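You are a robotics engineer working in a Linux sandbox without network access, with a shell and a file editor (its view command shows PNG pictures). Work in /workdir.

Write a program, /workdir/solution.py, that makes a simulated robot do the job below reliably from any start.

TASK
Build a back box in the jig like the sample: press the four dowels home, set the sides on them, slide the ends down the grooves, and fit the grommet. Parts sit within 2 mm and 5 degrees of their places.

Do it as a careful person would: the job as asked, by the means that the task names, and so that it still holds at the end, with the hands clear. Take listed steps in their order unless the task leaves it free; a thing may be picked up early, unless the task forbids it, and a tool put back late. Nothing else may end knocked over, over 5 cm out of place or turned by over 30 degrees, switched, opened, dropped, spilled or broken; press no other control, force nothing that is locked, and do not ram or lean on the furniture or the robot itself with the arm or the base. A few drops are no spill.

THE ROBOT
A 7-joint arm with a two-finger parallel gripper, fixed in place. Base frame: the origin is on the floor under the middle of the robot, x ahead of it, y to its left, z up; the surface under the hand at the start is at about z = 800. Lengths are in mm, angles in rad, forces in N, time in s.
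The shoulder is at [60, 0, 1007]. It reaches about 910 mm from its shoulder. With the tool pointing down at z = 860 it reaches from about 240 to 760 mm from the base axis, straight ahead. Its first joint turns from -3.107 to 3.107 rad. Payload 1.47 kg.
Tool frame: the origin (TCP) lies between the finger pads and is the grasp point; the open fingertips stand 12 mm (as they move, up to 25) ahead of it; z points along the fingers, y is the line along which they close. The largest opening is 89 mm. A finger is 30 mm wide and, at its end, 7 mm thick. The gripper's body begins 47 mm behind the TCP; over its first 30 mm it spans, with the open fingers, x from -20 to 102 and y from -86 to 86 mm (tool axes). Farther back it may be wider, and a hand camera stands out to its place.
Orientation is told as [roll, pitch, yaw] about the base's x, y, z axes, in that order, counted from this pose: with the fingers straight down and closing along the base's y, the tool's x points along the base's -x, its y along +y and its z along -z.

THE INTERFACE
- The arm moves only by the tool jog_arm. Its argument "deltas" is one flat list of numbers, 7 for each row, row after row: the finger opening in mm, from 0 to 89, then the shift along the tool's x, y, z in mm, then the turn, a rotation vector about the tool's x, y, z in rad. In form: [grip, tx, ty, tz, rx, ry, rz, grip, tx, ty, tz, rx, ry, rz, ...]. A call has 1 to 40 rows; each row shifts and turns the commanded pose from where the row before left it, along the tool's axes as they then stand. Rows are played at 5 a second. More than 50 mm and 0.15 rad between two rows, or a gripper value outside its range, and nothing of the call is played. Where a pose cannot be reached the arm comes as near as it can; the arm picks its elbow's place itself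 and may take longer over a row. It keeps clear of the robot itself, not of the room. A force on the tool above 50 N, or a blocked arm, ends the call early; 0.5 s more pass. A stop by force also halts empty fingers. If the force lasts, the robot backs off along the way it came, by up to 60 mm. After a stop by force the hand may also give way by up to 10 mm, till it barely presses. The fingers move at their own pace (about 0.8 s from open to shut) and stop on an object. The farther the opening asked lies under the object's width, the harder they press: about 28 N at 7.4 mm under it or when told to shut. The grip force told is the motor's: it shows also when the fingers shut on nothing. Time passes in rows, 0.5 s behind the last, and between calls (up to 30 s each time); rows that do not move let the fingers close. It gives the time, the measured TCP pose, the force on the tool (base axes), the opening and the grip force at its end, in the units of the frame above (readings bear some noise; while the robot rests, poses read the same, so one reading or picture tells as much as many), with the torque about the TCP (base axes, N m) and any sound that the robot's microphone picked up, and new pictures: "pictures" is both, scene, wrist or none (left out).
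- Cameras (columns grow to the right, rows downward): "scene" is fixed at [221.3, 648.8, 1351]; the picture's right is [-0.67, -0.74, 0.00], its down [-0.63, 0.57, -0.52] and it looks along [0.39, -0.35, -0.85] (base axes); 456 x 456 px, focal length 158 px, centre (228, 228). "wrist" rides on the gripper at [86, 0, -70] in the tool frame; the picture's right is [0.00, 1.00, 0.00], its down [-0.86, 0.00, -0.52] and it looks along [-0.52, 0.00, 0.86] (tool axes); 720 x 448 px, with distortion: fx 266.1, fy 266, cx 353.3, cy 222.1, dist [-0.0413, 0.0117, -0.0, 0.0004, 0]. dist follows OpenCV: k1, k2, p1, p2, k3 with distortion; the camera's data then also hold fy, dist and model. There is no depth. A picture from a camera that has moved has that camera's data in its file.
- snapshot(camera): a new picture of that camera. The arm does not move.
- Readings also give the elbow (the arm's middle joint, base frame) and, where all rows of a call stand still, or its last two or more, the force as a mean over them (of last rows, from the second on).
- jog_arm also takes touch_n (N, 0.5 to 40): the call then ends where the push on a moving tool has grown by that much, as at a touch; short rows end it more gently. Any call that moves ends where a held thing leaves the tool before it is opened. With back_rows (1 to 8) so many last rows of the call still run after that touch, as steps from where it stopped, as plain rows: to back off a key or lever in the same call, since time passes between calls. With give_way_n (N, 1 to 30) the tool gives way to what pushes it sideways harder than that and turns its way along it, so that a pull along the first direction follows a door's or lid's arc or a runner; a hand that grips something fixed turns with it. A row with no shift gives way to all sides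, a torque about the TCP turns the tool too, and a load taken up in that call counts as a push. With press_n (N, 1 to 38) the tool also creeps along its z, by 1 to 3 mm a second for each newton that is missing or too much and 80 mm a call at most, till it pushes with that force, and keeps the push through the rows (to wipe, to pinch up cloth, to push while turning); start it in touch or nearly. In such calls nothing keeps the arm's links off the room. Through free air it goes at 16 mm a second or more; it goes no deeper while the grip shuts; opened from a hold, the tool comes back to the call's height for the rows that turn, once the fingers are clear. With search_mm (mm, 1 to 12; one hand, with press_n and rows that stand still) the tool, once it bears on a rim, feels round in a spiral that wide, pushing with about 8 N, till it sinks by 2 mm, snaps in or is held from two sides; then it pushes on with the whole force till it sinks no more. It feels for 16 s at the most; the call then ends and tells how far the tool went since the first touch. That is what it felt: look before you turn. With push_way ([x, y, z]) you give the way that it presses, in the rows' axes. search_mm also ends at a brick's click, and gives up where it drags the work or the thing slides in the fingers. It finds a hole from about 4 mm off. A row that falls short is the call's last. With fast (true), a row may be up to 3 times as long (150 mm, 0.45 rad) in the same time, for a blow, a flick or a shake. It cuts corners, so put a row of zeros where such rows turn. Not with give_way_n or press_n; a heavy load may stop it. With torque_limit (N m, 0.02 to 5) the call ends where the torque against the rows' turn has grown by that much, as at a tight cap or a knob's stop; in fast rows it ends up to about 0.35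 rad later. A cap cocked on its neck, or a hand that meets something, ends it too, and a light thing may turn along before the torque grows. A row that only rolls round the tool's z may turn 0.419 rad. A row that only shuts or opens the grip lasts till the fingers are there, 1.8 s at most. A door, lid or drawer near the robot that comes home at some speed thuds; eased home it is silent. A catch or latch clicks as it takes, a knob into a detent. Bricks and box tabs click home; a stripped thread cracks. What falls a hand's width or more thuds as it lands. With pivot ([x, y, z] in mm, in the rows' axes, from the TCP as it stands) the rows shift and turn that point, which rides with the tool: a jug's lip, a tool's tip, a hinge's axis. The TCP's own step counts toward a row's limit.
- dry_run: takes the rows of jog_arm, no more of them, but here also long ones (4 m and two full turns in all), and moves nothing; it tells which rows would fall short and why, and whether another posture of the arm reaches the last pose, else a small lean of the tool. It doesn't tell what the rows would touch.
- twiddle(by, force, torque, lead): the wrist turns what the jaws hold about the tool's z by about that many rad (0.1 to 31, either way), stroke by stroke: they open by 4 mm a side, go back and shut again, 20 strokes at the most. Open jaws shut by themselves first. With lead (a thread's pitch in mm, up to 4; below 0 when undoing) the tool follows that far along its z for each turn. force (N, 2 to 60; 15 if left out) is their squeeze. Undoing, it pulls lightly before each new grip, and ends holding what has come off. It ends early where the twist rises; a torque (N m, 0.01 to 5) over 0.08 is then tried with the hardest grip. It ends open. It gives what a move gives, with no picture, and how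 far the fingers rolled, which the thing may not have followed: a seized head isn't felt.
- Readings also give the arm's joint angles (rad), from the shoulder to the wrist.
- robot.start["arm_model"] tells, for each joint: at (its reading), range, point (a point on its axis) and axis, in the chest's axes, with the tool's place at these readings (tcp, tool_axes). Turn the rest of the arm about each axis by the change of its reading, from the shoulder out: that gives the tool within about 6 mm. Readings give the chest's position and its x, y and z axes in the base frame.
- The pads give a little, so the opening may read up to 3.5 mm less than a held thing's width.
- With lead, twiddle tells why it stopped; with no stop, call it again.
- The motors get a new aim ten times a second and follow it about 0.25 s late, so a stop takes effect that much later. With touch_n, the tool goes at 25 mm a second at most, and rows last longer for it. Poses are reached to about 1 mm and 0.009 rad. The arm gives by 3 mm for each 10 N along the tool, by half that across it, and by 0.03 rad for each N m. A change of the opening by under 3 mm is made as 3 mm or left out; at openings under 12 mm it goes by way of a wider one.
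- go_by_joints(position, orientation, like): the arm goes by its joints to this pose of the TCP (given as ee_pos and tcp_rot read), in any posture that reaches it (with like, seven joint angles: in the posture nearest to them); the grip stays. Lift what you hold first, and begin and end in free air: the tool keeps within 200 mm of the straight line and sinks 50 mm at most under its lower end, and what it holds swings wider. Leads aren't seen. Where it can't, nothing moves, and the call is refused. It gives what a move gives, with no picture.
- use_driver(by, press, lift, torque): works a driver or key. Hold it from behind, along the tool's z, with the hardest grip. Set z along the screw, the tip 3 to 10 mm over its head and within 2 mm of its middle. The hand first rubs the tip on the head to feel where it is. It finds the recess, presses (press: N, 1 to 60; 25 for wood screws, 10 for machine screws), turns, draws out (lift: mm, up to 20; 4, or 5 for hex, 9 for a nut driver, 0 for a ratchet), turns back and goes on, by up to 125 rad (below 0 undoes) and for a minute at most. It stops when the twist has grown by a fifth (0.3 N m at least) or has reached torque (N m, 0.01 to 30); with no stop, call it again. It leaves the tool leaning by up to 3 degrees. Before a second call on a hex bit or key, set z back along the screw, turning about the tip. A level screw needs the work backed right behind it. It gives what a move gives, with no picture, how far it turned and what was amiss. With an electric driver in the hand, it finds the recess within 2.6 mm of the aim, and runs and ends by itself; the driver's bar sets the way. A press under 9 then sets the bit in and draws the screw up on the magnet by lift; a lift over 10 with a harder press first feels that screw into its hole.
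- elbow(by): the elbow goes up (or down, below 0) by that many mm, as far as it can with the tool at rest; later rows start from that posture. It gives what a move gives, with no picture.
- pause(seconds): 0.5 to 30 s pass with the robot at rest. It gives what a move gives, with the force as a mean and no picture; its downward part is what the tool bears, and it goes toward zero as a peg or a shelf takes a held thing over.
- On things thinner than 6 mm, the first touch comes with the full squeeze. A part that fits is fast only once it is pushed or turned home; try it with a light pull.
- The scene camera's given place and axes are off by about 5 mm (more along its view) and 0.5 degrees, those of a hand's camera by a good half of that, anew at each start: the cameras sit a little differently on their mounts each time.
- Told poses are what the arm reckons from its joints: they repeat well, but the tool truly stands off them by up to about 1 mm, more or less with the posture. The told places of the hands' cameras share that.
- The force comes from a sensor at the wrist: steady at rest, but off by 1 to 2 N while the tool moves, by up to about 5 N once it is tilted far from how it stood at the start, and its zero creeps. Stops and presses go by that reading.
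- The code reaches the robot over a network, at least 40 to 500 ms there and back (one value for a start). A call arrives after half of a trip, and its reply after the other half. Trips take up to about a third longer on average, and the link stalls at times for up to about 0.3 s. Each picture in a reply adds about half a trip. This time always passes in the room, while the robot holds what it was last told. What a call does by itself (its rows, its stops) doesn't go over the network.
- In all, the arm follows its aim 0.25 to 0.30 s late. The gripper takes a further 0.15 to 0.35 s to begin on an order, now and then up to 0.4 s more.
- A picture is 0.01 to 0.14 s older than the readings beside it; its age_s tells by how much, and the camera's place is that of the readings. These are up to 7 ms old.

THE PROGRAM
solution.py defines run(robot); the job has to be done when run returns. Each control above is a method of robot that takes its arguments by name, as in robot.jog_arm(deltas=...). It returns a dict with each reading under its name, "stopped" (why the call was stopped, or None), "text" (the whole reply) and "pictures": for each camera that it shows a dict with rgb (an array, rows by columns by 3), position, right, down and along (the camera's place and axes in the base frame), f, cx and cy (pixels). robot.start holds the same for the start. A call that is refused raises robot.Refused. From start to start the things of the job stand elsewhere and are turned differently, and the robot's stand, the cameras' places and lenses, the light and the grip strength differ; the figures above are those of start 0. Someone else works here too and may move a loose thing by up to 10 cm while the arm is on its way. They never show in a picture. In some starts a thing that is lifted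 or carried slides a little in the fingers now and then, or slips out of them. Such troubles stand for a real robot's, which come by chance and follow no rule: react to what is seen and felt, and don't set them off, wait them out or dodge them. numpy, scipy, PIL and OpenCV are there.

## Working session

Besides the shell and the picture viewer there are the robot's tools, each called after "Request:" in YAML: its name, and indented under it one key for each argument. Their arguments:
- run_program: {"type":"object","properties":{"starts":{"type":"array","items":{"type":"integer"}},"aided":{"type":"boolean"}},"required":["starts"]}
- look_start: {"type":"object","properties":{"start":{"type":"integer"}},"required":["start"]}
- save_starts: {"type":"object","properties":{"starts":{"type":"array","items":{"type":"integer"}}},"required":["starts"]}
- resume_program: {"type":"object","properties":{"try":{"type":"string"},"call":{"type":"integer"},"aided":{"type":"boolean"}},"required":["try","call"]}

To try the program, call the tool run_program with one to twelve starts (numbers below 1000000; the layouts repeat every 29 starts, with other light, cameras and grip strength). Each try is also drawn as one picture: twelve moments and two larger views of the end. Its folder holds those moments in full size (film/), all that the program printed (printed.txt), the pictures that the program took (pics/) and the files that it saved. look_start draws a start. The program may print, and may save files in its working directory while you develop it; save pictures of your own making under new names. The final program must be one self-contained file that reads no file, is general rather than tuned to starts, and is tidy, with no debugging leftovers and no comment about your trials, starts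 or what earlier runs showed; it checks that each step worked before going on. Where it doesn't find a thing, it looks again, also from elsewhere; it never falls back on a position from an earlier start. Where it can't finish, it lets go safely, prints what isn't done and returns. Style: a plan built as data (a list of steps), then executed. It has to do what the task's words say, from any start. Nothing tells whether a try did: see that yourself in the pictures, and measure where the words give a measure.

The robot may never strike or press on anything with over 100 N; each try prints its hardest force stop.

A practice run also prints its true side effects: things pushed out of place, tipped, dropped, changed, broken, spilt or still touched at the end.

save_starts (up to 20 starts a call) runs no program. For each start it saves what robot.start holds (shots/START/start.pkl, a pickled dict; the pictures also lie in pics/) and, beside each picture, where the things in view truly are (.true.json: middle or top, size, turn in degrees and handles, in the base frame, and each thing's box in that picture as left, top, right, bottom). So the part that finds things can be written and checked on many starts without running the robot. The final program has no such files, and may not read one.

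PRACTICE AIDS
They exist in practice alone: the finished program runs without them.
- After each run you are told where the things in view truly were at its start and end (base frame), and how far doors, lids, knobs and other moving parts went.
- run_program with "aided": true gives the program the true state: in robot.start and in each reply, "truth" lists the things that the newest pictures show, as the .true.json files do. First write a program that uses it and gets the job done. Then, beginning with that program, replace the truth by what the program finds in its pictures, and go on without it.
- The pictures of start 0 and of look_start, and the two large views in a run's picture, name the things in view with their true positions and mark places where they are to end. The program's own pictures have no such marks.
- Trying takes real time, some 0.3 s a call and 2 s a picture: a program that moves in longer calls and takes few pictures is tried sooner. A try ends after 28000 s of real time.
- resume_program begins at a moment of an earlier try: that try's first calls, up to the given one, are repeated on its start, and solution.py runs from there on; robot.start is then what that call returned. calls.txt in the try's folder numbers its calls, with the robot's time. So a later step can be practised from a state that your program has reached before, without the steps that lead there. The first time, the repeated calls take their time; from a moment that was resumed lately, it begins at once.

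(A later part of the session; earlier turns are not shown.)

View /workdir/runs/034_start143/film.png

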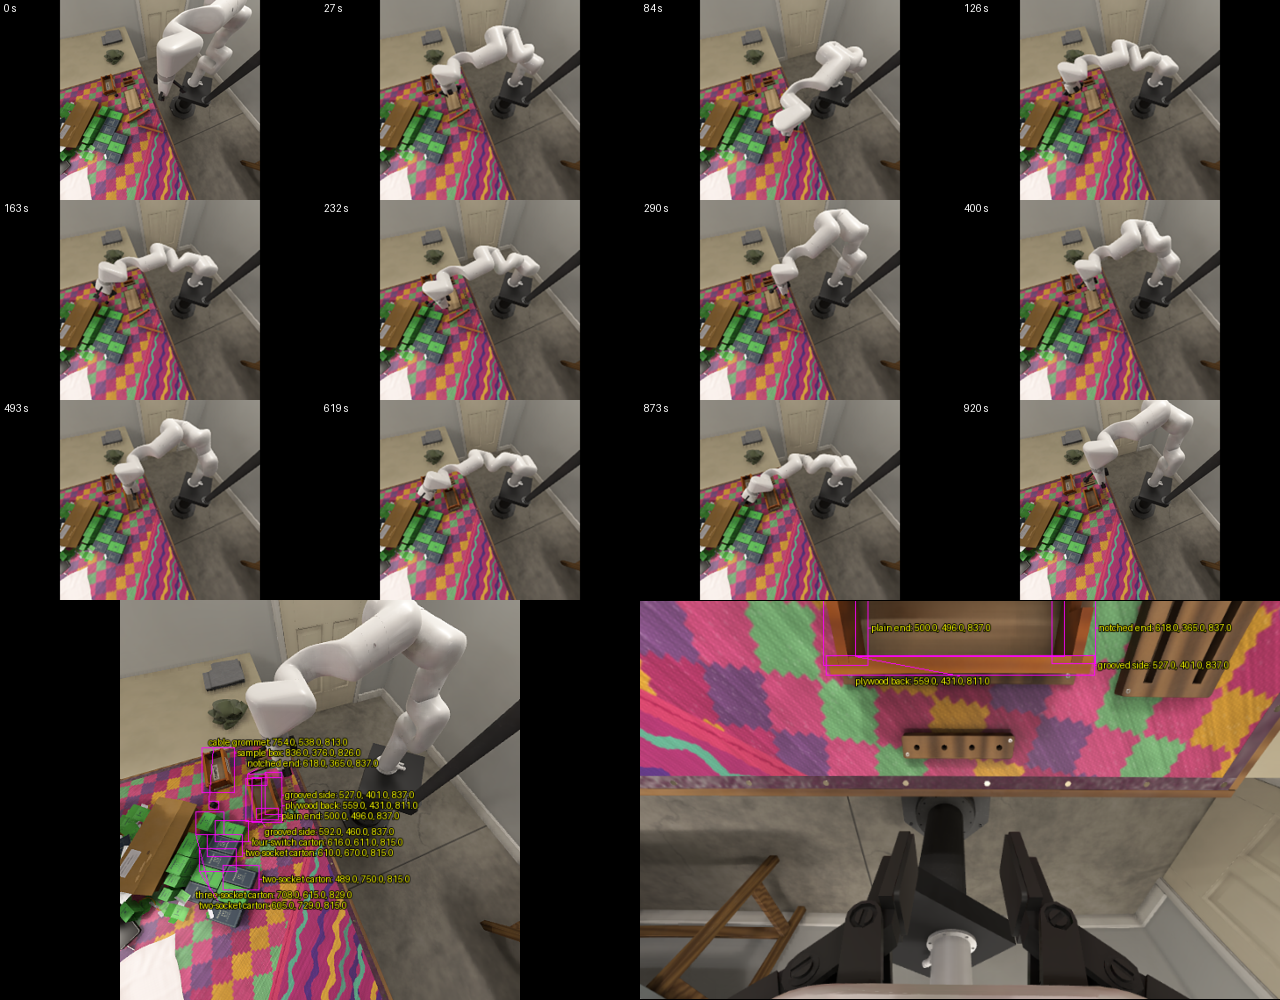

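```bash
cd /workdir && ls src && wc -l src/* && cat final.sh build.sh && tail -75 runs/034_start143/calls.txt | cut -c1-260; ls runs/034_start143/pics | tail -30
```

```text
a_head.py
b_view.py
c_find.py
d_arm.py
e_bench.py
f_job.py
y_run.py
z_dev.py
   88 src/a_head.py
  326 src/b_view.py
  187 src/c_find.py
  214 src/d_arm.py
  304 src/e_bench.py
  444 src/f_job.py
   35 src/y_run.py
   53 src/z_dev.py
 1651 total
cat src/[a-y]_*.py | grep -v '#dev$' > solution.py && python3 -c "import solution" && date
cat src/[a-z]_*.py > solution.py && python3 -c "import solution" && date
256 618.8 s jog_arm
257 620.4 s jog_arm
258 623.4 s jog_arm
259 625.5 s jog_arm
260 628.2 s jog_arm
261 632.1 s jog_arm
262 635.9 s jog_arm
263 642.5 s jog_arm
264 646.4 s jog_arm
265 650.2 s jog_arm
266 660.4 s jog_arm
267 662.0 s jog_arm
268 665.0 s jog_arm
269 667.2 s jog_arm
270 669.9 s jog_arm
271 673.8 s jog_arm
272 677.6 s jog_arm
273 684.2 s jog_arm
274 688.0 s jog_arm
275 691.8 s jog_arm
276 702.0 s jog_arm
277 703.8 s jog_arm
278 706.7 s jog_arm
279 708.8 s jog_arm
280 711.5 s jog_arm
281 715.4 s jog_arm
282 719.2 s jog_arm
283 725.8 s jog_arm
284 729.6 s jog_arm
285 733.5 s jog_arm
286 743.6 s jog_arm
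287 745.4 s jog_arm
288 748.5 s jog_arm
289 750.6 s jog_arm
290 753.4 s jog_arm
291 757.2 s jog_arm
292 761.1 s jog_arm
293 767.6 s jog_arm
294 771.4 s jog_arm
295 775.2 s jog_arm
296 785.2 s jog_arm
297 787.0 s jog_arm
298 790.0 s jog_arm
299 792.1 s jog_arm
300 794.9 s jog_arm
301 798.7 s jog_arm
302 802.6 s jog_arm
303 809.2 s jog_arm
304 813.0 s jog_arm
305 816.9 s jog_arm
306 826.9 s jog_arm
307 828.7 s jog_arm
308 831.8 s jog_arm
309 833.9 s jog_arm
310 836.6 s jog_arm
311 840.5 s jog_arm
312 844.3 s jog_arm
313 850.7 s jog_arm
314 854.6 s jog_arm
315 858.4 s jog_arm
316 868.2 s jog_arm
317 869.8 s jog_arm
318 872.7 s jog_arm
319 874.8 s jog_arm
320 877.6 s jog_arm
321 881.4 s jog_arm
322 885.3 s jog_arm
323 891.7 s jog_arm
324 895.5 s jog_arm
325 899.4 s jog_arm
326 909.2 s jog_arm
327 910.9 s jog_arm
328 913.9 s jog_arm
329 915.5 s jog_arm
330 919.8 s jog_arm
352_wrist.json
352_wrist.png
357_wrist.json
357_wrist.png
358_wrist.json
358_wrist.png
359_wrist.json
359_wrist.png
360_wrist.json
360_wrist.png
361_wrist.json
361_wrist.png
362_wrist.json
362_wrist.png
363_wrist.json
363_wrist.png
368_wrist.json
368_wrist.png
369_wrist.json
369_wrist.png
370_wrist.json
370_wrist.png
371_wrist.json
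371_wrist.png
372_wrist.json
372_wrist.png
373_wrist.json
373_wrist.png
374_wrist.json
374_wrist.png
```

```bash
cd /workdir && cat src/a_head.py src/d_arm.py
```

```text
"""Builds a back box in the jig: four dowels, two sides, two ends and a grommet."""
from contextlib import suppress
from dataclasses import dataclass, replace
from functools import lru_cache
from itertools import cycle, product

import cv2
import numpy as np
from scipy.optimize import least_squares
from scipy.spatial.transform import Rotation

X, Y, UP = np.eye(3)
ACROSS = np.pi / 2
FINGERS_DOWN = np.diag([-1.0, 1.0, -1.0])
QUARTER_TURNS = Rotation.create_group("O").as_matrix().round()


# ---------------------------------------------------------------- geometry

def turn(vector):
    return Rotation.from_rotvec(vector).as_matrix()


def turn_of(matrix):
    return Rotation.from_matrix(matrix).as_rotvec()


def unit(vector):
    return vector / (np.linalg.norm(vector, axis=-1, keepdims=True) + 1e-12)


def swing(line, onto):
    """The least turn that lays one line along another."""
    return unit(np.cross(line, onto)) * np.copysign(np.arccos(min(abs(line @ onto), 1)), line @ onto)


def wrap(angle, period=2 * np.pi):
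    return (angle + period / 2) % period - period / 2


class Pose:
    """A place p (mm) and axes R; pose * other chains them, pose(points) carries points over."""

    def __init__(self, p=(0, 0, 0), R=None, yaw=0.0):
        self.p = np.array(p, float)
        self.R = turn(yaw * UP) if R is None else np.array(R, float)

    def __call__(self, *points):
        return np.asarray(points[0] if len(points) == 1 else points, float) @ self.R.T + self.p

    def __mul__(self, other):
        return Pose(self(other.p), self.R @ other.R)

    @property
    def inv(self):
        return Pose(-self.p @ self.R, self.R.T)

    @property
    def yaw(self):
        return np.arctan2(self.R[1, 0], self.R[0, 0])

    def moved(self, shift):
        """Shifted along the base axes."""
        return Pose(self.p + shift, self.R)

    def turned(self, vector, pivot):
        """Turned about a point, in the base axes."""
        matrix = turn(vector)
        return Pose(pivot + matrix @ (self.p - pivot), matrix @ self.R)

    def nudged(self, step):
        """Shifted by step[:3] and turned by step[3:], in its own axes."""
        return self * Pose(step[:3], turn(step[3:]))

    def gap_to(self, other):
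        """Shift and turn, in the base axes, that lead from this pose to the other."""
        return np.r_[other.p - self.p, turn_of(other.R @ self.R.T)]


def nearest_axis(pose, way):
    """The one of a pose's own six axis directions that lies nearest to a direction."""
    own = way @ pose.R
    return np.sign(own) * (np.arange(3) == np.abs(own).argmax())


def level_frames(pose):
    """The four frames, square to a pose, whose z points most nearly up."""
    return [pose * Pose(R=R) for R in QUARTER_TURNS[QUARTER_TURNS[:, :, 2] @ nearest_axis(pose, UP) > 0.5]]


# ---------------------------------------------------------------- the arm

class Trouble(Exception):
    """A step did not go as it should."""


def upright_tool(point, heading, lean=0.0):
    """Tool axes at a point: fingers down, the camera toward heading; lean tips the fingers that way."""
    return Pose(point, turn(heading * UP) @ turn(-lean * Y) @ np.diag([1.0, -1.0, -1.0]))


class Arm:
    """Moves the tool to poses, keeps track of the commanded one, and allows for the arm's give."""
    JOINT_STIFFNESS = np.array([3100, 1170, 820, 1250, 320, 285, 1e4])  # N m per rad
    GIVE_ALONG, GIVE_ROUND = 0.36, 0.015  # mm per N, rad per N m
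    REACH = 642  # shoulder to wrist, with the elbow still a little bent

    def __init__(self, robot):
        self.robot, self.model = robot, robot.start["arm_model"]
        self.joint_points = np.array(self.model["point"]) + robot.start["chest position"]
        self.shoulder = self.joint_points[0]
        self.mount, self.zero = np.zeros(6), np.zeros(6)
        self.tips = np.array([0, 0, fingertip(0)])
        self.opening = 89
        self.read(robot.start)
        self.aim = self.pose

    def read(self, reply):
        self.reply = reply
        self.pose = Pose(reply["ee_pos"], Rotation.from_euler("xyz", reply["tcp_rot"]).as_matrix() @ FINGERS_DOWN)
        self.width = reply["width"]
        self.raw = np.r_[reply.get("mean force", reply["contact_force"]), reply["torque"]]
        self.snapped = any(word in str(reply.get("heard")) for word in ("snap", "click"))
        picture = (reply.get("pictures") or {}).get("wrist")
        self.view = View(picture, self.pose, self.width, self.mount) if picture else None

    @property
    def load(self):
        """Force and torque on the tool."""
        return self.raw - self.zero

    def tare(self):
        self.zero = self.raw.copy()

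    def tips_at(self, point, heading, lean=0.0, opening=0):
        return upright_tool(point, heading, lean) * Pose((0, -self.tips[1], -fingertip(opening)))

    def move(self, *goals, step=40, look=False, touch=None):
        """Goes through the goals in straight lines and comes to rest. Returns whether a touch ended the move."""
        rows, ends = [], [self.aim]
        for goal in goals:
            last = ends[-1]
            gap = last.gap_to(goal)
            count = max(1, int(np.ceil(max(np.linalg.norm(gap[:3]) / step, np.linalg.norm(gap[3:]) / 0.12))))
            for share in np.arange(1, count + 1) / count:
                ends.append(Pose(last.p + share * gap[:3], turn(share * gap[3:]) @ last.R))
                row = ends[-2].inv * ends[-1]
                rows.append([self.opening, *row.p, *turn_of(row.R)])
        rows += [[self.opening] + [0] * 6] * (0 if touch else 3 if look else 2)
        if DEV.get("drop"): dev_let_fall(self, rows)  #dev
        for first in range(0, len(rows), 40):
            options = {"touch_n": touch} if touch else {}
            if look and first + 40 >= len(rows):
                options["pictures"] = "wrist"
            try:
                self.read(self.robot.jog_arm(deltas=np.ravel(rows[first:first + 40]).astype(float).tolist(), **options))
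            except self.robot.Refused as refusal:
                raise Trouble(str(refusal)) from refusal
            stopped = self.reply.get("stopped") or "out of reach" * ("out of reach" in self.reply["text"])
            if stopped and touch and "as was asked" in stopped:
                way = unit(ends[-1].p - ends[0].p)
                self.aim = self.aim.moved(way * (way @ (self.pose.p - self.aim.p)))
                trace(self)  #dev
                return True
            if stopped:
                self.aim = self.pose
                trace(self)  #dev
                raise Trouble(stopped)
            self.aim = ends[min(first + 40, len(ends) - 1)]
            trace(self)  #dev
        return False

    def rise(self, height, **options):
        return self.move(self.aim.moved(height * UP), **options)

    def grip(self, opening, **options):
        self.opening = opening
        self.move(**options)

    def outward(self, point):
        return np.arctan2(*(point - self.shoulder)[1::-1])

    def bearing(self, pose):
        """Where the camera stands round the tool, counted from outward; the wrist can't pass half a turn."""
        return wrap(np.arctan2(pose.R[0, 1], -pose.R[1, 1]) - self.outward(pose.p))

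    def strain(self, pose, roll=0.0):
        """How ill a pose suits the wrist: turned far round, or pointing straight along the forearm."""
        bearing = abs(self.bearing(pose))
        straight = 10 * max(0, 0.9 - bearing) * (pose.R[2, 2] > -0.7)
        return 30 * roll + 5 * max(0, bearing - 1.9) ** 2 + 0.05 * bearing + straight

    def way_to(self, goal, count):
        """Poses on the straight way to the goal, turning the way round that the wrist allows."""
        start, bearing = self.aim, self.bearing(self.aim)
        if abs(bearing) > 2.7 and bearing * self.reply["joint angles"][6] > 0:
            bearing -= np.copysign(2 * np.pi, bearing)
        spin = self.bearing(goal) - bearing + wrap(self.outward(goal.p) - self.outward(start.p))
        rest = turn_of(turn(-spin * UP) @ goal.R @ start.R.T)
        return [Pose(start.p + (goal.p - start.p) * t, turn(spin * t * UP) @ turn(rest * t) @ start.R)
                for t in np.linspace(0, 1, count + 1)]

    def unwind(self):
        """Keeps the elbow up, and takes the arm out of a posture with a joint turned over."""
        _, _, upper_arm, elbow, forearm, _, _ = self.reply["joint angles"]
        with suppress(self.robot.Refused):
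            if elbow < 0.42 or abs(upper_arm) > 1.6 or (abs(forearm) > 2.2 and self.pose.R[2, 2] < -0.85):
                goal = self.within_reach(self.pose, self.pose(self.tips), 100)[0].moved(60 * UP)
                if elbow > 0.42:
                    outward = goal.p - self.shoulder
                    goal = goal.moved(100 * UP + (450 * unit(outward) - outward) * [1, 1, 0])
                with suppress(Trouble):
                    self.move(goal, step=14)
                self.read(self.robot.go_by_joints(
                    position=goal.p.tolist(),
                    orientation=Rotation.from_matrix(goal.R @ FINGERS_DOWN).as_euler("xyz").tolist(),
                    like=[float(self.outward(goal.p)), 0.8, 0.0, 1.1, 0.0, 1.3, float(-self.bearing(goal))]))
                self.aim = self.pose
                trace(self); note("UNWOUND", upper_arm, elbow, forearm, self.reply["joint angles"])  #dev
            elif abs(upper_arm) > 0.5:
                self.read(self.robot.elbow(by=150))
                trace(self); note("ELBOW", upper_arm, self.reply["joint angles"], self.reply["text"][-150:].replace("\n", " "))  #dev

    def travel(self, goal, height, **options):
        """To the goal, keeping at that height or above on the way."""
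        self.unwind()
        way = [pose.moved(UP * max(0, height - pose.p[2])) for pose in self.way_to(goal, 3)]
        way = [self.within_reach(pose, pose(self.tips), -8)[0] for pose in way]
        self.move(way[0], *way, goal, **options)
        gap = self.aim.gap_to(self.pose)
        if np.linalg.norm(gap[:3]) + 100 * np.linalg.norm(gap[3:]) > 4:
            self.aim = self.pose
            self.move(goal, **options)
        else:
            self.aim = Pose(self.aim.p + 0.4 * gap[:3], turn(0.4 * gap[3:]) @ self.aim.R)

    def reaches(self, pose):
        hand = pose(0, 0, -247)
        inward = self.shoulder - hand
        wrist = hand + 76 * unit(inward - (inward @ pose.R[:, 2]) * pose.R[:, 2])
        return np.linalg.norm(wrist - self.shoulder) < self.REACH

    def within_reach(self, pose, pivot, headroom=0, axis=None):
        """The pose, tipped outward about the pivot no more than the arm's reach calls for, and that angle."""
        level = turn(self.outward(pose.p) * UP) @ -Y
        axis = level if axis is None or abs(axis @ level) < 0.5 else axis * np.copysign(1, axis @ level)
        for angle in np.arange(0, 0.7, 0.01):
            tipped = pose.turned(angle * axis, pivot)
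            if self.reaches(tipped.moved(headroom * UP)):
                break
        return tipped, angle

    def settle(self, goal, point, within=0.4, tries=2):
        """Brings a point of the tool over its place at the goal, as closely as the motors allow."""
        if np.abs(self.aim.gap_to(goal) * [1, 1, 1, 300, 300, 300]).max() > 1.5:
            self.move(goal, step=6)
        for _ in range(tries):
            gap = (goal(point) - self.pose(point)) * [1, 1, 0]
            if np.abs(gap).max() < within:
                break
            self.move(self.aim.moved(gap))

    def compliance(self):
        """How the tool gives (mm, rad) for a force and torque on it, in this posture."""
        chain, columns = Pose(), []
        changes = np.array(self.reply["joint angles"]) - self.model["at"]
        for axis, point, change in zip(np.array(self.model["axis"]), self.joint_points, changes):
            columns.append(np.r_[np.cross(chain.R @ axis, self.pose.p - chain(point)) / 1000, chain.R @ axis])
            chain = chain * Pose().turned(axis * change, point)
        jacobian = np.array(columns).T
        give = jacobian / self.JOINT_STIFFNESS @ jacobian.T
        give[:3] *= 1000
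        give[:3, :3] += self.GIVE_ALONG * np.outer(self.pose.R[:, 2], self.pose.R[:, 2])
        give[3:, 3:] += self.GIVE_ROUND * np.eye(3)
        return give

    def bear(self, goal, force, point, way=UP):
        """Aims so that the tool stands plumb over the goal, at its present height, and bears that force at point."""
        wanted = force * np.r_[way, np.cross(goal.R @ point / 1000, way)]
        off = self.aim.gap_to(self.pose) + self.compliance() @ (wanted - self.load)
        self.move(Pose(np.r_[goal.p[:2], self.pose.p[2]] - off[:3], turn(-off[3:]) @ goal.R), step=4)
        unexplained = self.aim.gap_to(self.pose) - self.compliance() @ self.load
        if np.linalg.norm(unexplained[:3]) > 5:  # after a jolt the robot may have let go of its aim
            self.aim = Pose(self.aim.p + unexplained[:3], turn(unexplained[3:]) @ self.aim.R)
            note("RESYNC", unexplained)  #dev

    def press(self, goal, force, point):
        """Pushes down, harder and harder, up to that force, and gives way sideways."""
        for _ in range(12):
            self.bear(goal, min(max(self.load[2], 0) + 5, force + 1), point)
            if np.linalg.norm(self.load[:2]) > 1.5:
                goal = Pose((*self.pose.p[:2], goal.p[2]), goal.R)
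            if self.snapped or self.load[2] > force - 1.5 or self.pose.p[2] < goal.p[2]:
                break
        return goal

    def ease(self, goal, point, stride=12):
        """Takes the push off, without dragging sideways."""
        for _ in range(8):
            if self.load[2] < 1.4:
                break
            self.bear(goal, max(self.load[2] - stride, 0), point)
```

```bash
cd /workdir && cat src/f_job.py
```

```text
# ---------------------------------------------------------------- the job

def spiral(along, across, pitch):
    """Level offsets, a pitch apart, that fill an ellipse ring by ring."""
    rings = round(along / pitch)
    grid = pitch * np.array([(i + j % 2 / 2, 0.87 * j, 0) for i, j in product(range(-rings, rings + 1), repeat=2)])
    ring = np.ceil(rings * np.hypot(grid[:, 0] / along, grid[:, 1] / across) - 0.2)
    return grid[np.lexsort((np.arctan2(grid[:, 1], grid[:, 0]), ring))][:np.sum(ring <= rings)]


class Job(Bench):
    """Picks the parts up, stands fallen ones up again, and fits them."""

    # ---- choosing a grip

    def places(self, part, back=None):
        """The poses in which the part sits right in the box."""
        yaws = (0,) if part.shape in (SIDE, DOWEL) else (0, np.pi)
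        return [(back or self.back) * part.place * Pose(yaw=yaw) for yaw in yaws]

    def tool_for(self, part, pose, grip, headroom):
        """The tool pose for the part at that pose, rolled about the part's foot if out of reach, and the roll."""
        return self.arm.within_reach(pose * grip, pose(0, 0, part.shape.low[2]), headroom, pose.R[:, 0])

    def fitting_grips(self, part):
        """Tool poses on an upright part, rated by how well the arm reaches them both there and in the box."""
        arm, foot = self.arm, part.at(0, 0, part.shape.low[2])
        offsets = (0, -20, 20, -45, 45) if part.shape is SIDE else (0, -7, 7, -12, 12)
        for heading, lean, offset in product((0, np.pi), np.arange(-0.32, 0.5, 0.04), offsets):
            grip = arm.tips_at((offset, 0, part.pinch), heading, lean)
            cost = min(arm.strain(*self.tool_for(part, place, grip, part.entry + 20)) for place in self.places(part))
            cost += abs(lean) + 3 * lean ** 2 + 2 * abs(offset) / part.size[0]
            for slant in (0,) if part.store else (0, -0.14, 0.14):
                tool, roll = self.tool_for(part, part.at.turned(slant * part.at.R[:, 0], foot), grip, 60)
                yield cost + arm.strain(tool, (roll + abs(slant)) / 3), tool

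    def lifting_grips(self, part):
        """Tool poses from above on a part that lies any way up; the jaws turn it square to them as they shut."""
        arm, things = self.arm, self.things(part)
        thickness = part.size @ np.abs(nearest_axis(part.at, UP))
        depth = max(1.5 - thickness / 2, thickness / 2 - 25)
        frames = level_frames(part.at) + [Pose(part.at.p, yaw=self.back.yaw + k * np.pi / 8) for k in range(16)]
        for frame, offset in product(frames, (0, -7, 7, -13, 13, -19, 19, -35, 35, -60, 60)):
            length, width, _ = (part.across(axis) for axis in frame.R.T)
            if width < 87 and abs(offset) < length / 2 + 17:
                tool, tipped = arm.within_reach(frame * arm.tips_at((offset, 0, depth), 0, 0, width), frame.p, 60)
                tool = tool.moved(UP * max(0, overlap(tool(hand_points(clear_of(width))), things, 1.5) + 1))
                short = frame.inv(tool(np.clip(-offset, -12, 12), 0, fingertip(width)))[2] - depth
                askew = np.arccos(np.abs(frame.R[:, 1] @ part.at.R).max().clip(max=1))
                yield (arm.strain(tool, tipped / 10) + width / 50 + abs(offset) / 20 + 4 * askew
                       + 12 * max(short, 0) / min(thickness, 20)), tool

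    def tipping_grip(self, part, pose):
        """A slanted grip on the fallen part at that pose, and the axes that it has once it is tipped forward."""
        up = nearest_axis(pose, UP)
        forward = X if up[2] or (up[1] and part.shape is SIDE) else -UP
        axes = np.array([forward, np.cross(up, forward), up])
        _, width, height = np.abs(axes) @ part.size
        corner = self.arm.tips_at((-4, 0, max(1.5 - height / 2, -15)), 0, 1.13 if height < 100 else ACROSS, width)
        return Pose(R=axes.T) * corner * Pose(15 * X), turn(ACROSS * Y) @ axes

    def best_grip(self, part, grips, more=()):
        """The cost and tool pose of the best grip that leaves the fingers room."""
        best, things = (np.inf, None), [*self.things(part), *more]
        for cost, tool in sorted(grips(part), key=lambda grip: grip[0]):
            if cost > best[0]:
                break
            points = tool(hand_points(clear_of(part.across(tool.R[:, 1]))))
            cost += sum(np.clip(overlap(points, things, margin) + 1, 0, 3) for margin in (-2, 0, 2))
            best = min(best, (cost, tool), key=lambda grip: grip[0])
        note("grip", fmt(best[1] * Pose(self.arm.tips), part.at), best[0])  #dev
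        return best

    # ---- picking up and putting down

    def way_out(self, part, tool):
        """How far the tool has to rise from that pose for the fingers to clear the part's top."""
        return part.at(part.shape.points)[:, 2].max() - tool(hand_points(self.arm.opening))[:, 2].min()

    def pick(self, part, grips, close_in=False):
        """Takes the part by the best grip. With close_in, fingers that go down beside it then feel their way to it."""
        arm = self.arm
        for _ in range(3):
            cost, tool = self.best_grip(part, grips)
            if cost > 25:
                raise Trouble(f"the fingers can't get at the {part.name}")
            arm.opening = clear_of(part.across(tool.R[:, 1]))
            above = max(self.way_out(part, tool), overlap(tool(hand_points(arm.opening)), self.things(part), 3)) + 20
            self.go(tool.moved(above * UP), look=True)
            pose, likeness = self.match(part, [arm.view], part.at, 3)
            if likeness < (0.45 if part.handled else 0.58):
                raise Trouble(f"the {part.name} is not where it was")
            tool, part.at = pose * part.at.inv * tool, pose
            if np.abs(arm.aim.gap_to(tool.moved(above * UP)) * [1, 1, 1, 50, 50, 50]).max() < 6:
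                break
        views = [arm.view]
        arm.settle(tool.moved((above - 12) * UP), arm.tips, tries=0)
        arm.tare()
        aside = tool.inv(part.at.p)[0]
        if close_in and 15 < abs(aside) < 25 and not arm.move(tool.moved(3 * UP), step=2, touch=2):
            arm.move(arm.aim.moved((aside - np.clip(aside, -10, 10)) * tool.R[:, 0] * [1, 1, 0]), step=1, touch=2)
            tool = Pose((*arm.aim.p[:2], tool.p[2]), tool.R)
        thin = part.across(UP) < 10  # the fingertips have to go right down beside it
        touched = arm.rise(tool.p[2] - arm.aim.p[2] - 3 * thin, step=2 if thin else 4, touch=2)
        if arm.pose.p[2] > tool.p[2] + 4:
            raise Trouble(f"the fingers met something on their way round the {part.name}")
        if not touched:
            arm.settle(tool, arm.tips, within=0.7, tries=1)
        arm.move(look=True)
        part.at, _ = self.match(part, views + [arm.view], part.at, 1.5)
        self.in_work, part.handled = part, True
        arm.grip(0)
        part.misses += (part.at.p,) * (arm.width < 2)
        held = arm.pose.inv * part.at
        pinched = held.R[:, np.argmin(np.abs(part.size - arm.width) - 3 * np.abs(held.R[1]))]
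        self.held = held.turned(swing(pinched, Y), arm.tips)
        self.held.p[1] = arm.tips[1]
        self.check_hold(part)
        if np.linalg.norm(arm.load[:2]) > 1.5:
            arm.bear(arm.pose, 0, arm.tips)
        arm.rise(12, step=4)

    def held_width(self, part):
        return part.size @ np.abs(nearest_axis(self.held, Y))

    def holds(self, part):
        return self.held and abs(self.arm.width - self.held_width(part)) < 2.5

    def check_hold(self, part):
        if not self.holds(part):
            raise Trouble(f"the {part.name} is not in the fingers")

    def let_go(self, part, pose):
        opening, part.at, self.held = clear_of(self.held_width(part)), pose, None
        self.arm.grip(opening)
        self.arm.rise(self.way_out(part, self.arm.pose) + 10, step=8)

    def free_spot(self, part, axes, grips, more):
        """A pose of the part on the table, with those axes but for its yaw, that has room and reach for the grips."""
        arm, options, things = self.arm, [], [*self.things(part), (CARTONS, self.back), *more]
        stand = Pose((0, 0, TABLE + part.size @ np.abs(axes[2]) / 2), axes)
        hands = [grip(hand_points(clear_of(part.size @ np.abs(grip.R[:, 1])))) for grip in grips]
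        points = np.vstack([part.shape.points, *hands])
        for x, y, yaw in product(range(-320, 281, 20), range(-135, 76, 20), np.arange(24) * np.pi / 12):
            pose = self.back * Pose((x, y, 0), yaw=yaw) * stand
            tools = [pose * grip for grip in grips]
            if all(arm.reaches(tool.moved((stand.p[2] + 80) * UP)) for tool in tools):
                cost = sum(map(arm.strain, tools)) + np.linalg.norm(pose.p - arm.pose.p) / 1000 + y / 500
                options.append((cost, pose))
        for margin, (_, pose) in product((20, 8), sorted(options, key=lambda option: option[0])):
            if (TABLE_TOP.holds(self.back.inv(pose(part.shape.corners))).all()
                    and self.back.inv(pose(points))[:, 0].max() < 420
                    and overlap(pose(points), things[1:], margin) < -4):
                note("spot", fmt(pose), _, [round(arm.bearing(pose * g), 1) for g in grips])  #dev
                return pose
        raise Trouble(f"there is no room to put the {part.name} down")

    def set_down(self, part, axes=None, more=()):
        """Puts the part on a free spot of the table, with those axes or else the same way up as it is held."""
        arm, pose = self.arm, self.arm.pose * self.held
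        axes = level_frames(pose)[0].R.T @ pose.R if axes is None else axes
        next_grip = [] if axes[2, 2] > 0.5 else [self.tipping_grip(part, Pose(R=axes))[0]]
        pose = self.free_spot(part, axes, [self.held.inv] + next_grip, more)
        self.go(pose.moved(20 * UP) * self.held.inv, part)
        arm.tare()
        arm.rise(-26, step=1.5, touch=1.5)
        arm.move(look=True)  #dev
        self.let_go(part, pose)

    def draw_near(self, part):
        """Hooks the fingertips behind a part that lies too far out to be gripped, and draws it toward the robot."""
        arm, outward = self.arm, self.arm.outward(part.at.p)
        frame = min(level_frames(part.at), key=lambda frame: abs(wrap(frame.yaw - outward)))
        point = frame(part.across(frame.R[:, 0]) / 2 + 20, 0, -part.across(UP) / 2)
        tool = min((arm.tips_at(point, frame.yaw + side * ACROSS) for side in (-1, 1)), key=arm.strain)
        arm.opening = 0
        self.go(arm.within_reach(tool, point, 40)[0].moved(40 * UP))
        arm.rise(-42, step=2, touch=2)
        arm.rise(1)
        arm.move(arm.aim.moved(-80 * frame.R[:, 0] * [1, 1, 0]), step=3, touch=3)
        part.at = part.at.moved((arm.pose(arm.tips) - point + 12 * frame.R[:, 0]) * [1, 1, 0])
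        arm.move(arm.aim.moved(8 * frame.R[:, 0] + 8 * UP), arm.aim.moved(8 * frame.R[:, 0] + 40 * UP), step=6)

    def upend(self, part):
        """Gives a fallen part a quarter turn toward upright, or else does what is needed first to get at it."""
        grip, axes = self.tipping_grip(part, part.at)
        arm, tool = self.arm, part.at * grip
        hand = tool(hand_points(clear_of(part.across(tool.R[:, 1]))))
        if (np.abs(part.at.R[2]).max() > 0.999 and overlap(hand, self.things(part)[1:], 4) < -1
                and arm.strain(tool) < 4 and arm.reaches(tool.moved(55 * UP))):
            self.pick(part, lambda _: [(0, part.at * grip)])
            return self.set_down(part, axes)
        if self.best_grip(part, self.lifting_grips)[0] > 6:
            for other in self.parts.values():
                loose = other is not part and not other.store and not other.done and other.upright
                if loose and overlap(part.at(part.shape.points), [(other.shape, other.at)], 35) > 0:
                    return self.persist(Job.move_aside, other.name)
            if not arm.reaches(arm.tips_at(part.at.p + 60 * UP, 0)):
                return self.draw_near(part)
        self.pick(part, self.lifting_grips, close_in=True)
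        return self.set_down(part)

    def recover(self, part):
        """Gets clear after a trouble, finds the part again and has it stand upright."""
        arm = self.arm
        if not self.holds(part):
            if self.held:
                pose, self.held = arm.pose * self.held, None
                part.at = pose.moved(UP * overlap(pose(part.shape.points), self.things(part)[:1], 0))
            if arm.opening == 0 and arm.width > 2:
                arm.grip(clear_of(arm.width))
        with suppress(Trouble):
            arm.rise(25, step=5)
        if self.held:
            self.set_down(part)
        for _ in range(7):
            self.search(part)
            if part.upright:
                return
            self.upend(part)
        raise Trouble(f"the {part.name} does not stay upright")

    # ---- fitting

    def regard(self, part):
        """Measures how the part sits in the fingers, where it may have slid on the way."""
        views, before, spin = [self.arm.view], self.arm.pose * self.held, 1 / part.size[0]
        same, kept = fit(views, part.shape, before, (0, 1, 0, 0, 0, spin))
        lower, share = max((fit(views, part.shape, before.moved(-drop * UP), (8, 0.6, 3, 0, 0.15, spin))
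                            for drop in (0, 4, 8, 12, 16)), key=lambda found: found[1])
        shift = np.linalg.norm(lower(part.shape.points) - same(part.shape.points), axis=1).max()
        slid = share > kept + 0.15 and shift > 3
        note("in hand", fmt(same, before), kept, "SLID" if slid else "slid", fmt(lower, before), share)  #dev
        self.held = self.arm.pose.inv * (lower if slid else same)

    def bring(self, part):
        """Carries the part over its seat and measures both. Returns the tool pose that would put it home."""
        arm = self.arm

        def goal(back):
            entries = [self.tool_for(part, place.moved(part.entry * UP), self.held.inv, 10)
                       for place in self.places(part, back)]
            tool, roll = min(entries, key=lambda entry: arm.strain(*entry))
            return tool.moved(-part.entry * UP), roll

        dev_drop(part)  #dev
        self.go(goal(self.back)[0].moved((part.entry + 16) * UP), part, look=True)
        self.check_hold(part)
        if part.shape is not DOWEL:
            self.regard(part)
        members = [(BACK, Pose())] + [(other.shape, other.place) for other in self.parts.values() if other.done]
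        back, share = fit([arm.view], Group(members, part.place.p, 110), self.back, (1.5, 1.5, 0, 0, 0, 0),
                          [(part.shape, arm.pose * self.held)])
        note("seat", fmt(back), share)  #dev
        arm.tare()
        return goal(back if share > 0.6 else self.back)

    def stand_in_hole(self, part, goal):
        """Sets a dowel in the mouth of its hole, where it gives under a push as it would not on the rim."""
        arm, foot = self.arm, self.held(0, 0, part.shape.low[2])
        if arm.move(goal.moved((part.entry + 3) * UP), step=3, touch=1.5):
            goal = goal.moved((arm.pose.p[2] - goal.p[2] - part.entry) * UP)  # it has slid down in the fingers
            arm.rise(3)
        for offset in spiral(5.4, 2.4, 1.8):
            spot = goal.moved(self.back.R @ part.place.R @ offset)
            arm.settle(spot.moved((part.entry + 3) * UP), foot)
            if not arm.rise(-12, step=1, touch=1.5):
                raise Trouble(f"the {part.name} met nothing")
            plumb, heights = arm.pose, [arm.pose.p[2]]
            for force in (4, 10):
                spot = arm.press(spot, force, foot)
                heights.append(arm.pose.p[2])
            note("sunk", -np.diff(heights), "depth", -self.back.inv(arm.pose(foot))[2], "offset", (arm.pose(foot) - goal(foot)) @ self.back.R)  #dev
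            sunk, depth = heights[0] - heights[2], goal.p[2] + part.entry - heights[2]
            gave = arm.snapped or sunk + depth > 2.6 or (sunk > 0.8 and heights[1] - heights[2] > 0.4)
            arm.ease(spot, foot)
            if gave:
                arm.settle(arm.aim.moved((plumb(foot) - arm.aim(foot)) * [1, 1, 0]), foot, tries=3)
                return
            arm.rise(sunk + 3)
        raise Trouble(f"the {part.name} did not find its hole")

    def feel_round(self, part, goal):
        """Rubs the part round on what has caught it. Returns whether it then sank in."""
        arm, foot = self.arm, self.held(0, 0, part.shape.low[2])
        spot = Pose(arm.pose.p, goal.R)
        arm.bear(spot, 3, foot)
        middle = arm.aim
        for offset in spiral(3.2, 1.6, 0.8) @ (self.back * part.place).R.T:
            arm.move(middle.moved(offset))
            if arm.load[2] < 1.2:
                arm.bear(spot.moved(offset), 0, foot)
                return True
        return False

    def slide_in(self, part, goal, enough):
        """Lowers the part, giving way sideways, until it is within enough of its place or at least well in its seat."""
        arm = self.arm
        arm.settle(goal.moved((part.entry + 3) * UP), self.held(0, 0, part.shape.low[2]))
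        for _ in range(10):
            before = arm.pose.p[2] - goal.p[2]
            arm.rise(goal.p[2] - 6 - arm.aim.p[2], step=2, touch=1.5)
            height = arm.pose.p[2] - goal.p[2]
            note("height", height)  #dev
            if height < enough:
                break
            if np.linalg.norm(arm.load[:2]) > 0.9:
                arm.move(arm.aim.moved(np.clip(arm.load[:3] * [0.5, 0.5, 0], -1, 1)))
            elif before - height < 1 and not self.feel_round(part, goal):
                break
        if height > max(enough, part.entry - 6):
            raise Trouble(f"the {part.name} did not find its way in")

    def insert(self, part):
        """Sets the held part in its seat and lets go of it."""
        arm = self.arm
        goal, roll = self.bring(part)
        if part.shape is DOWEL:
            self.stand_in_hole(part, goal)
        elif part.shape is SIDE and roll > 0.015:
            # At the end of its reach the arm holds a side aslant; it slides down once it is eased upright.
            self.slide_in(part, goal, part.entry - 1.2)
            arm.move(look=True)  #dev
            slant = (arm.pose * self.held).R[:, 2] * [1, 1, 0]
            arm.grip(part.size[1] + 4)
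            arm.move(arm.aim.moved(-36 * slant), step=1)
            arm.move(look=True)  #dev
        else:
            self.slide_in(part, goal, 9)
        self.let_go(part, arm.pose * self.held)

    def feel_top(self, part, tool):
        """Lowers the shut fingertips onto the part. Returns how much too high it stands."""
        arm = self.arm
        arm.settle(tool.moved((arm.aim.p[2] - tool.p[2]) * UP), arm.tips, within=0.6, tries=1)
        arm.tare()
        if not arm.rise(tool.p[2] - 4 - arm.aim.p[2], step=1.5, touch=1.5):
            raise Trouble(f"the {part.name} is not on its seat")
        note("proud", arm.pose.p[2] - tool.p[2])  #dev
        return arm.pose.p[2] - tool.p[2]

    def drive_dowel(self, spot):
        """Pushes a dowel down until it snaps home. It leans like a strut, so the push keeps its top over its foot."""
        arm, lean = self.arm, spot.R[:, 2] * [1, 1, 0]
        way = UP - min(np.linalg.norm(lean), 0.09) * unit(lean)  # leaning fingertips bear on the dowel's rim
        goal, shift = spot, 0.0
        sways = [1.5 * self.back.R @ sway for sway in (Y, X, -Y, -X)]
        for _ in range(16):
            arm.bear(goal, min(max(arm.load[2], 0) + 5, 33), arm.tips, way)
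            tilt = (arm.load[:3] - arm.load[2] * way) / max(arm.load[2], 12)
            if arm.snapped or arm.pose.p[2] < spot.p[2] or np.linalg.norm(tilt) > 0.17 or not sways:
                break
            shift = np.clip(shift - 8 * tilt @ unit(lean), -1.5, 1.5) * (np.linalg.norm(lean) > 0.06)
            goal = spot.moved(shift * unit(lean) + (sways.pop(0) if arm.load[2] > 30 else 0))
        return goal

    def press_home(self, part):
        """Presses on the part's top with the shut fingertips, and feels that it then stands at its height."""
        arm = self.arm
        top = self.back(part.place(-25 * (part.shape is NOTCHED_END), 0, part.shape.high[2]))
        heading = self.ahead + ACROSS * (part.shape is GROMMET)
        tool, lean = arm.within_reach(arm.tips_at(top, heading), top, 20)
        arm.grip(0)
        arm.travel(tool.moved(np.clip(arm.aim.p[2] - tool.p[2], 12, 50) * UP), 0)
        proud = self.feel_top(part, tool)
        for force in (10, 20):
            if proud > max(10, part.entry - 5):
                break
            spot = Pose((*arm.pose.p[:2], tool.p[2] - 2), tool.R)
            try:
                spot = self.drive_dowel(spot) if part.shape is DOWEL and proud > 2 else arm.press(spot, force, arm.tips)
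                arm.ease(spot, arm.tips, 12 if arm.pose.p[2] > tool.p[2] + 1 else 50)
            except Trouble:
                arm.move()
            arm.rise(max(4, proud + 2 + tool.p[2] - arm.aim.p[2]), step=6)
            proud = self.feel_top(part, tool)
            if proud < 1.3 + 6 * lean:
                arm.rise(6, step=6)
                return
        raise Trouble(f"the {part.name} stands {proud:.0f} mm too high")

    # ---- the steps of the plan

    def fit_part(self, part):
        """Takes the part to its seat, unless it is there already, and presses it home."""
        place = self.back * part.place
        gap = part.at.p - place.p
        if np.linalg.norm(gap[:2]) > 3 or gap[2] > 4:
            self.pick(part, self.fitting_grips)
            self.insert(part)
        self.press_home(part)
        part.at, part.done = place, True

    def move_aside(self, part):
        self.pick(part, self.fitting_grips)
        self.set_down(part, more=[(WORK_AREA, self.back)])

    def bring_forward(self, part):
        """Moves a part to the front if the finished box would stand in the way of picking it up."""
        box = [(other.shape, self.back * other.place) for other in self.parts.values()]
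        if self.best_grip(part, self.fitting_grips, box)[0] > self.best_grip(part, self.fitting_grips)[0] + 0.5:
            self.move_aside(part)

    def persist(self, step, name):
        """Does a step with a part, and after each trouble recovers and does it anew."""
        part = self.parts[name]
        DEV["part"] = name  #dev
        for attempt in range(8):
            if attempt == DEV.get("attempts"): return dev_skip(self, part)  #dev
            try:
                if attempt:
                    self.recover(part)
                return step(self, part)
            except Trouble as trouble:
                print(f"{name}: {trouble}")
                note("TROUBLE", trouble)  #dev
        raise Trouble(f"the {name} could not be fitted")

    def inspect(self):
        """Looks the box over, and sees again to any part that does not seem to sit in its place."""
        self.arm.opening = 89
        views = [self.look_at(self.back(x, 0, 21), 190, self.ahead, 0.2) for x in (50, -50)]
        for part in self.parts.values():
            if part.shape is not DOWEL:
                pose, share = fit(views, part.shape, part.at, (2, 2, 2, 0.03, 0.03, 0.03), self.things(part))
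                gap = part.at.gap_to(pose)
                note("final", fmt(pose, part.at), share)  #dev
                if share < 0.45 or np.linalg.norm(gap[:3]) > 2 or np.linalg.norm(gap[3:]) > np.radians(5):
                    part.done = False
                    self.persist(Job.fit_part, part.name)

    def stand_clear(self):
        """Puts down whatever is still held and takes the hand up and away from the work."""
        arm = self.arm
        with suppress(Trouble):
            if self.in_work and self.holds(self.in_work):
                arm.rise(25, step=5)
                self.set_down(self.in_work)
        with suppress(Trouble):
            arm.grip(clear_of(arm.width))
            if self.back:
                self.go(arm.tips_at(self.back(0, -130, 150), self.ahead))
```

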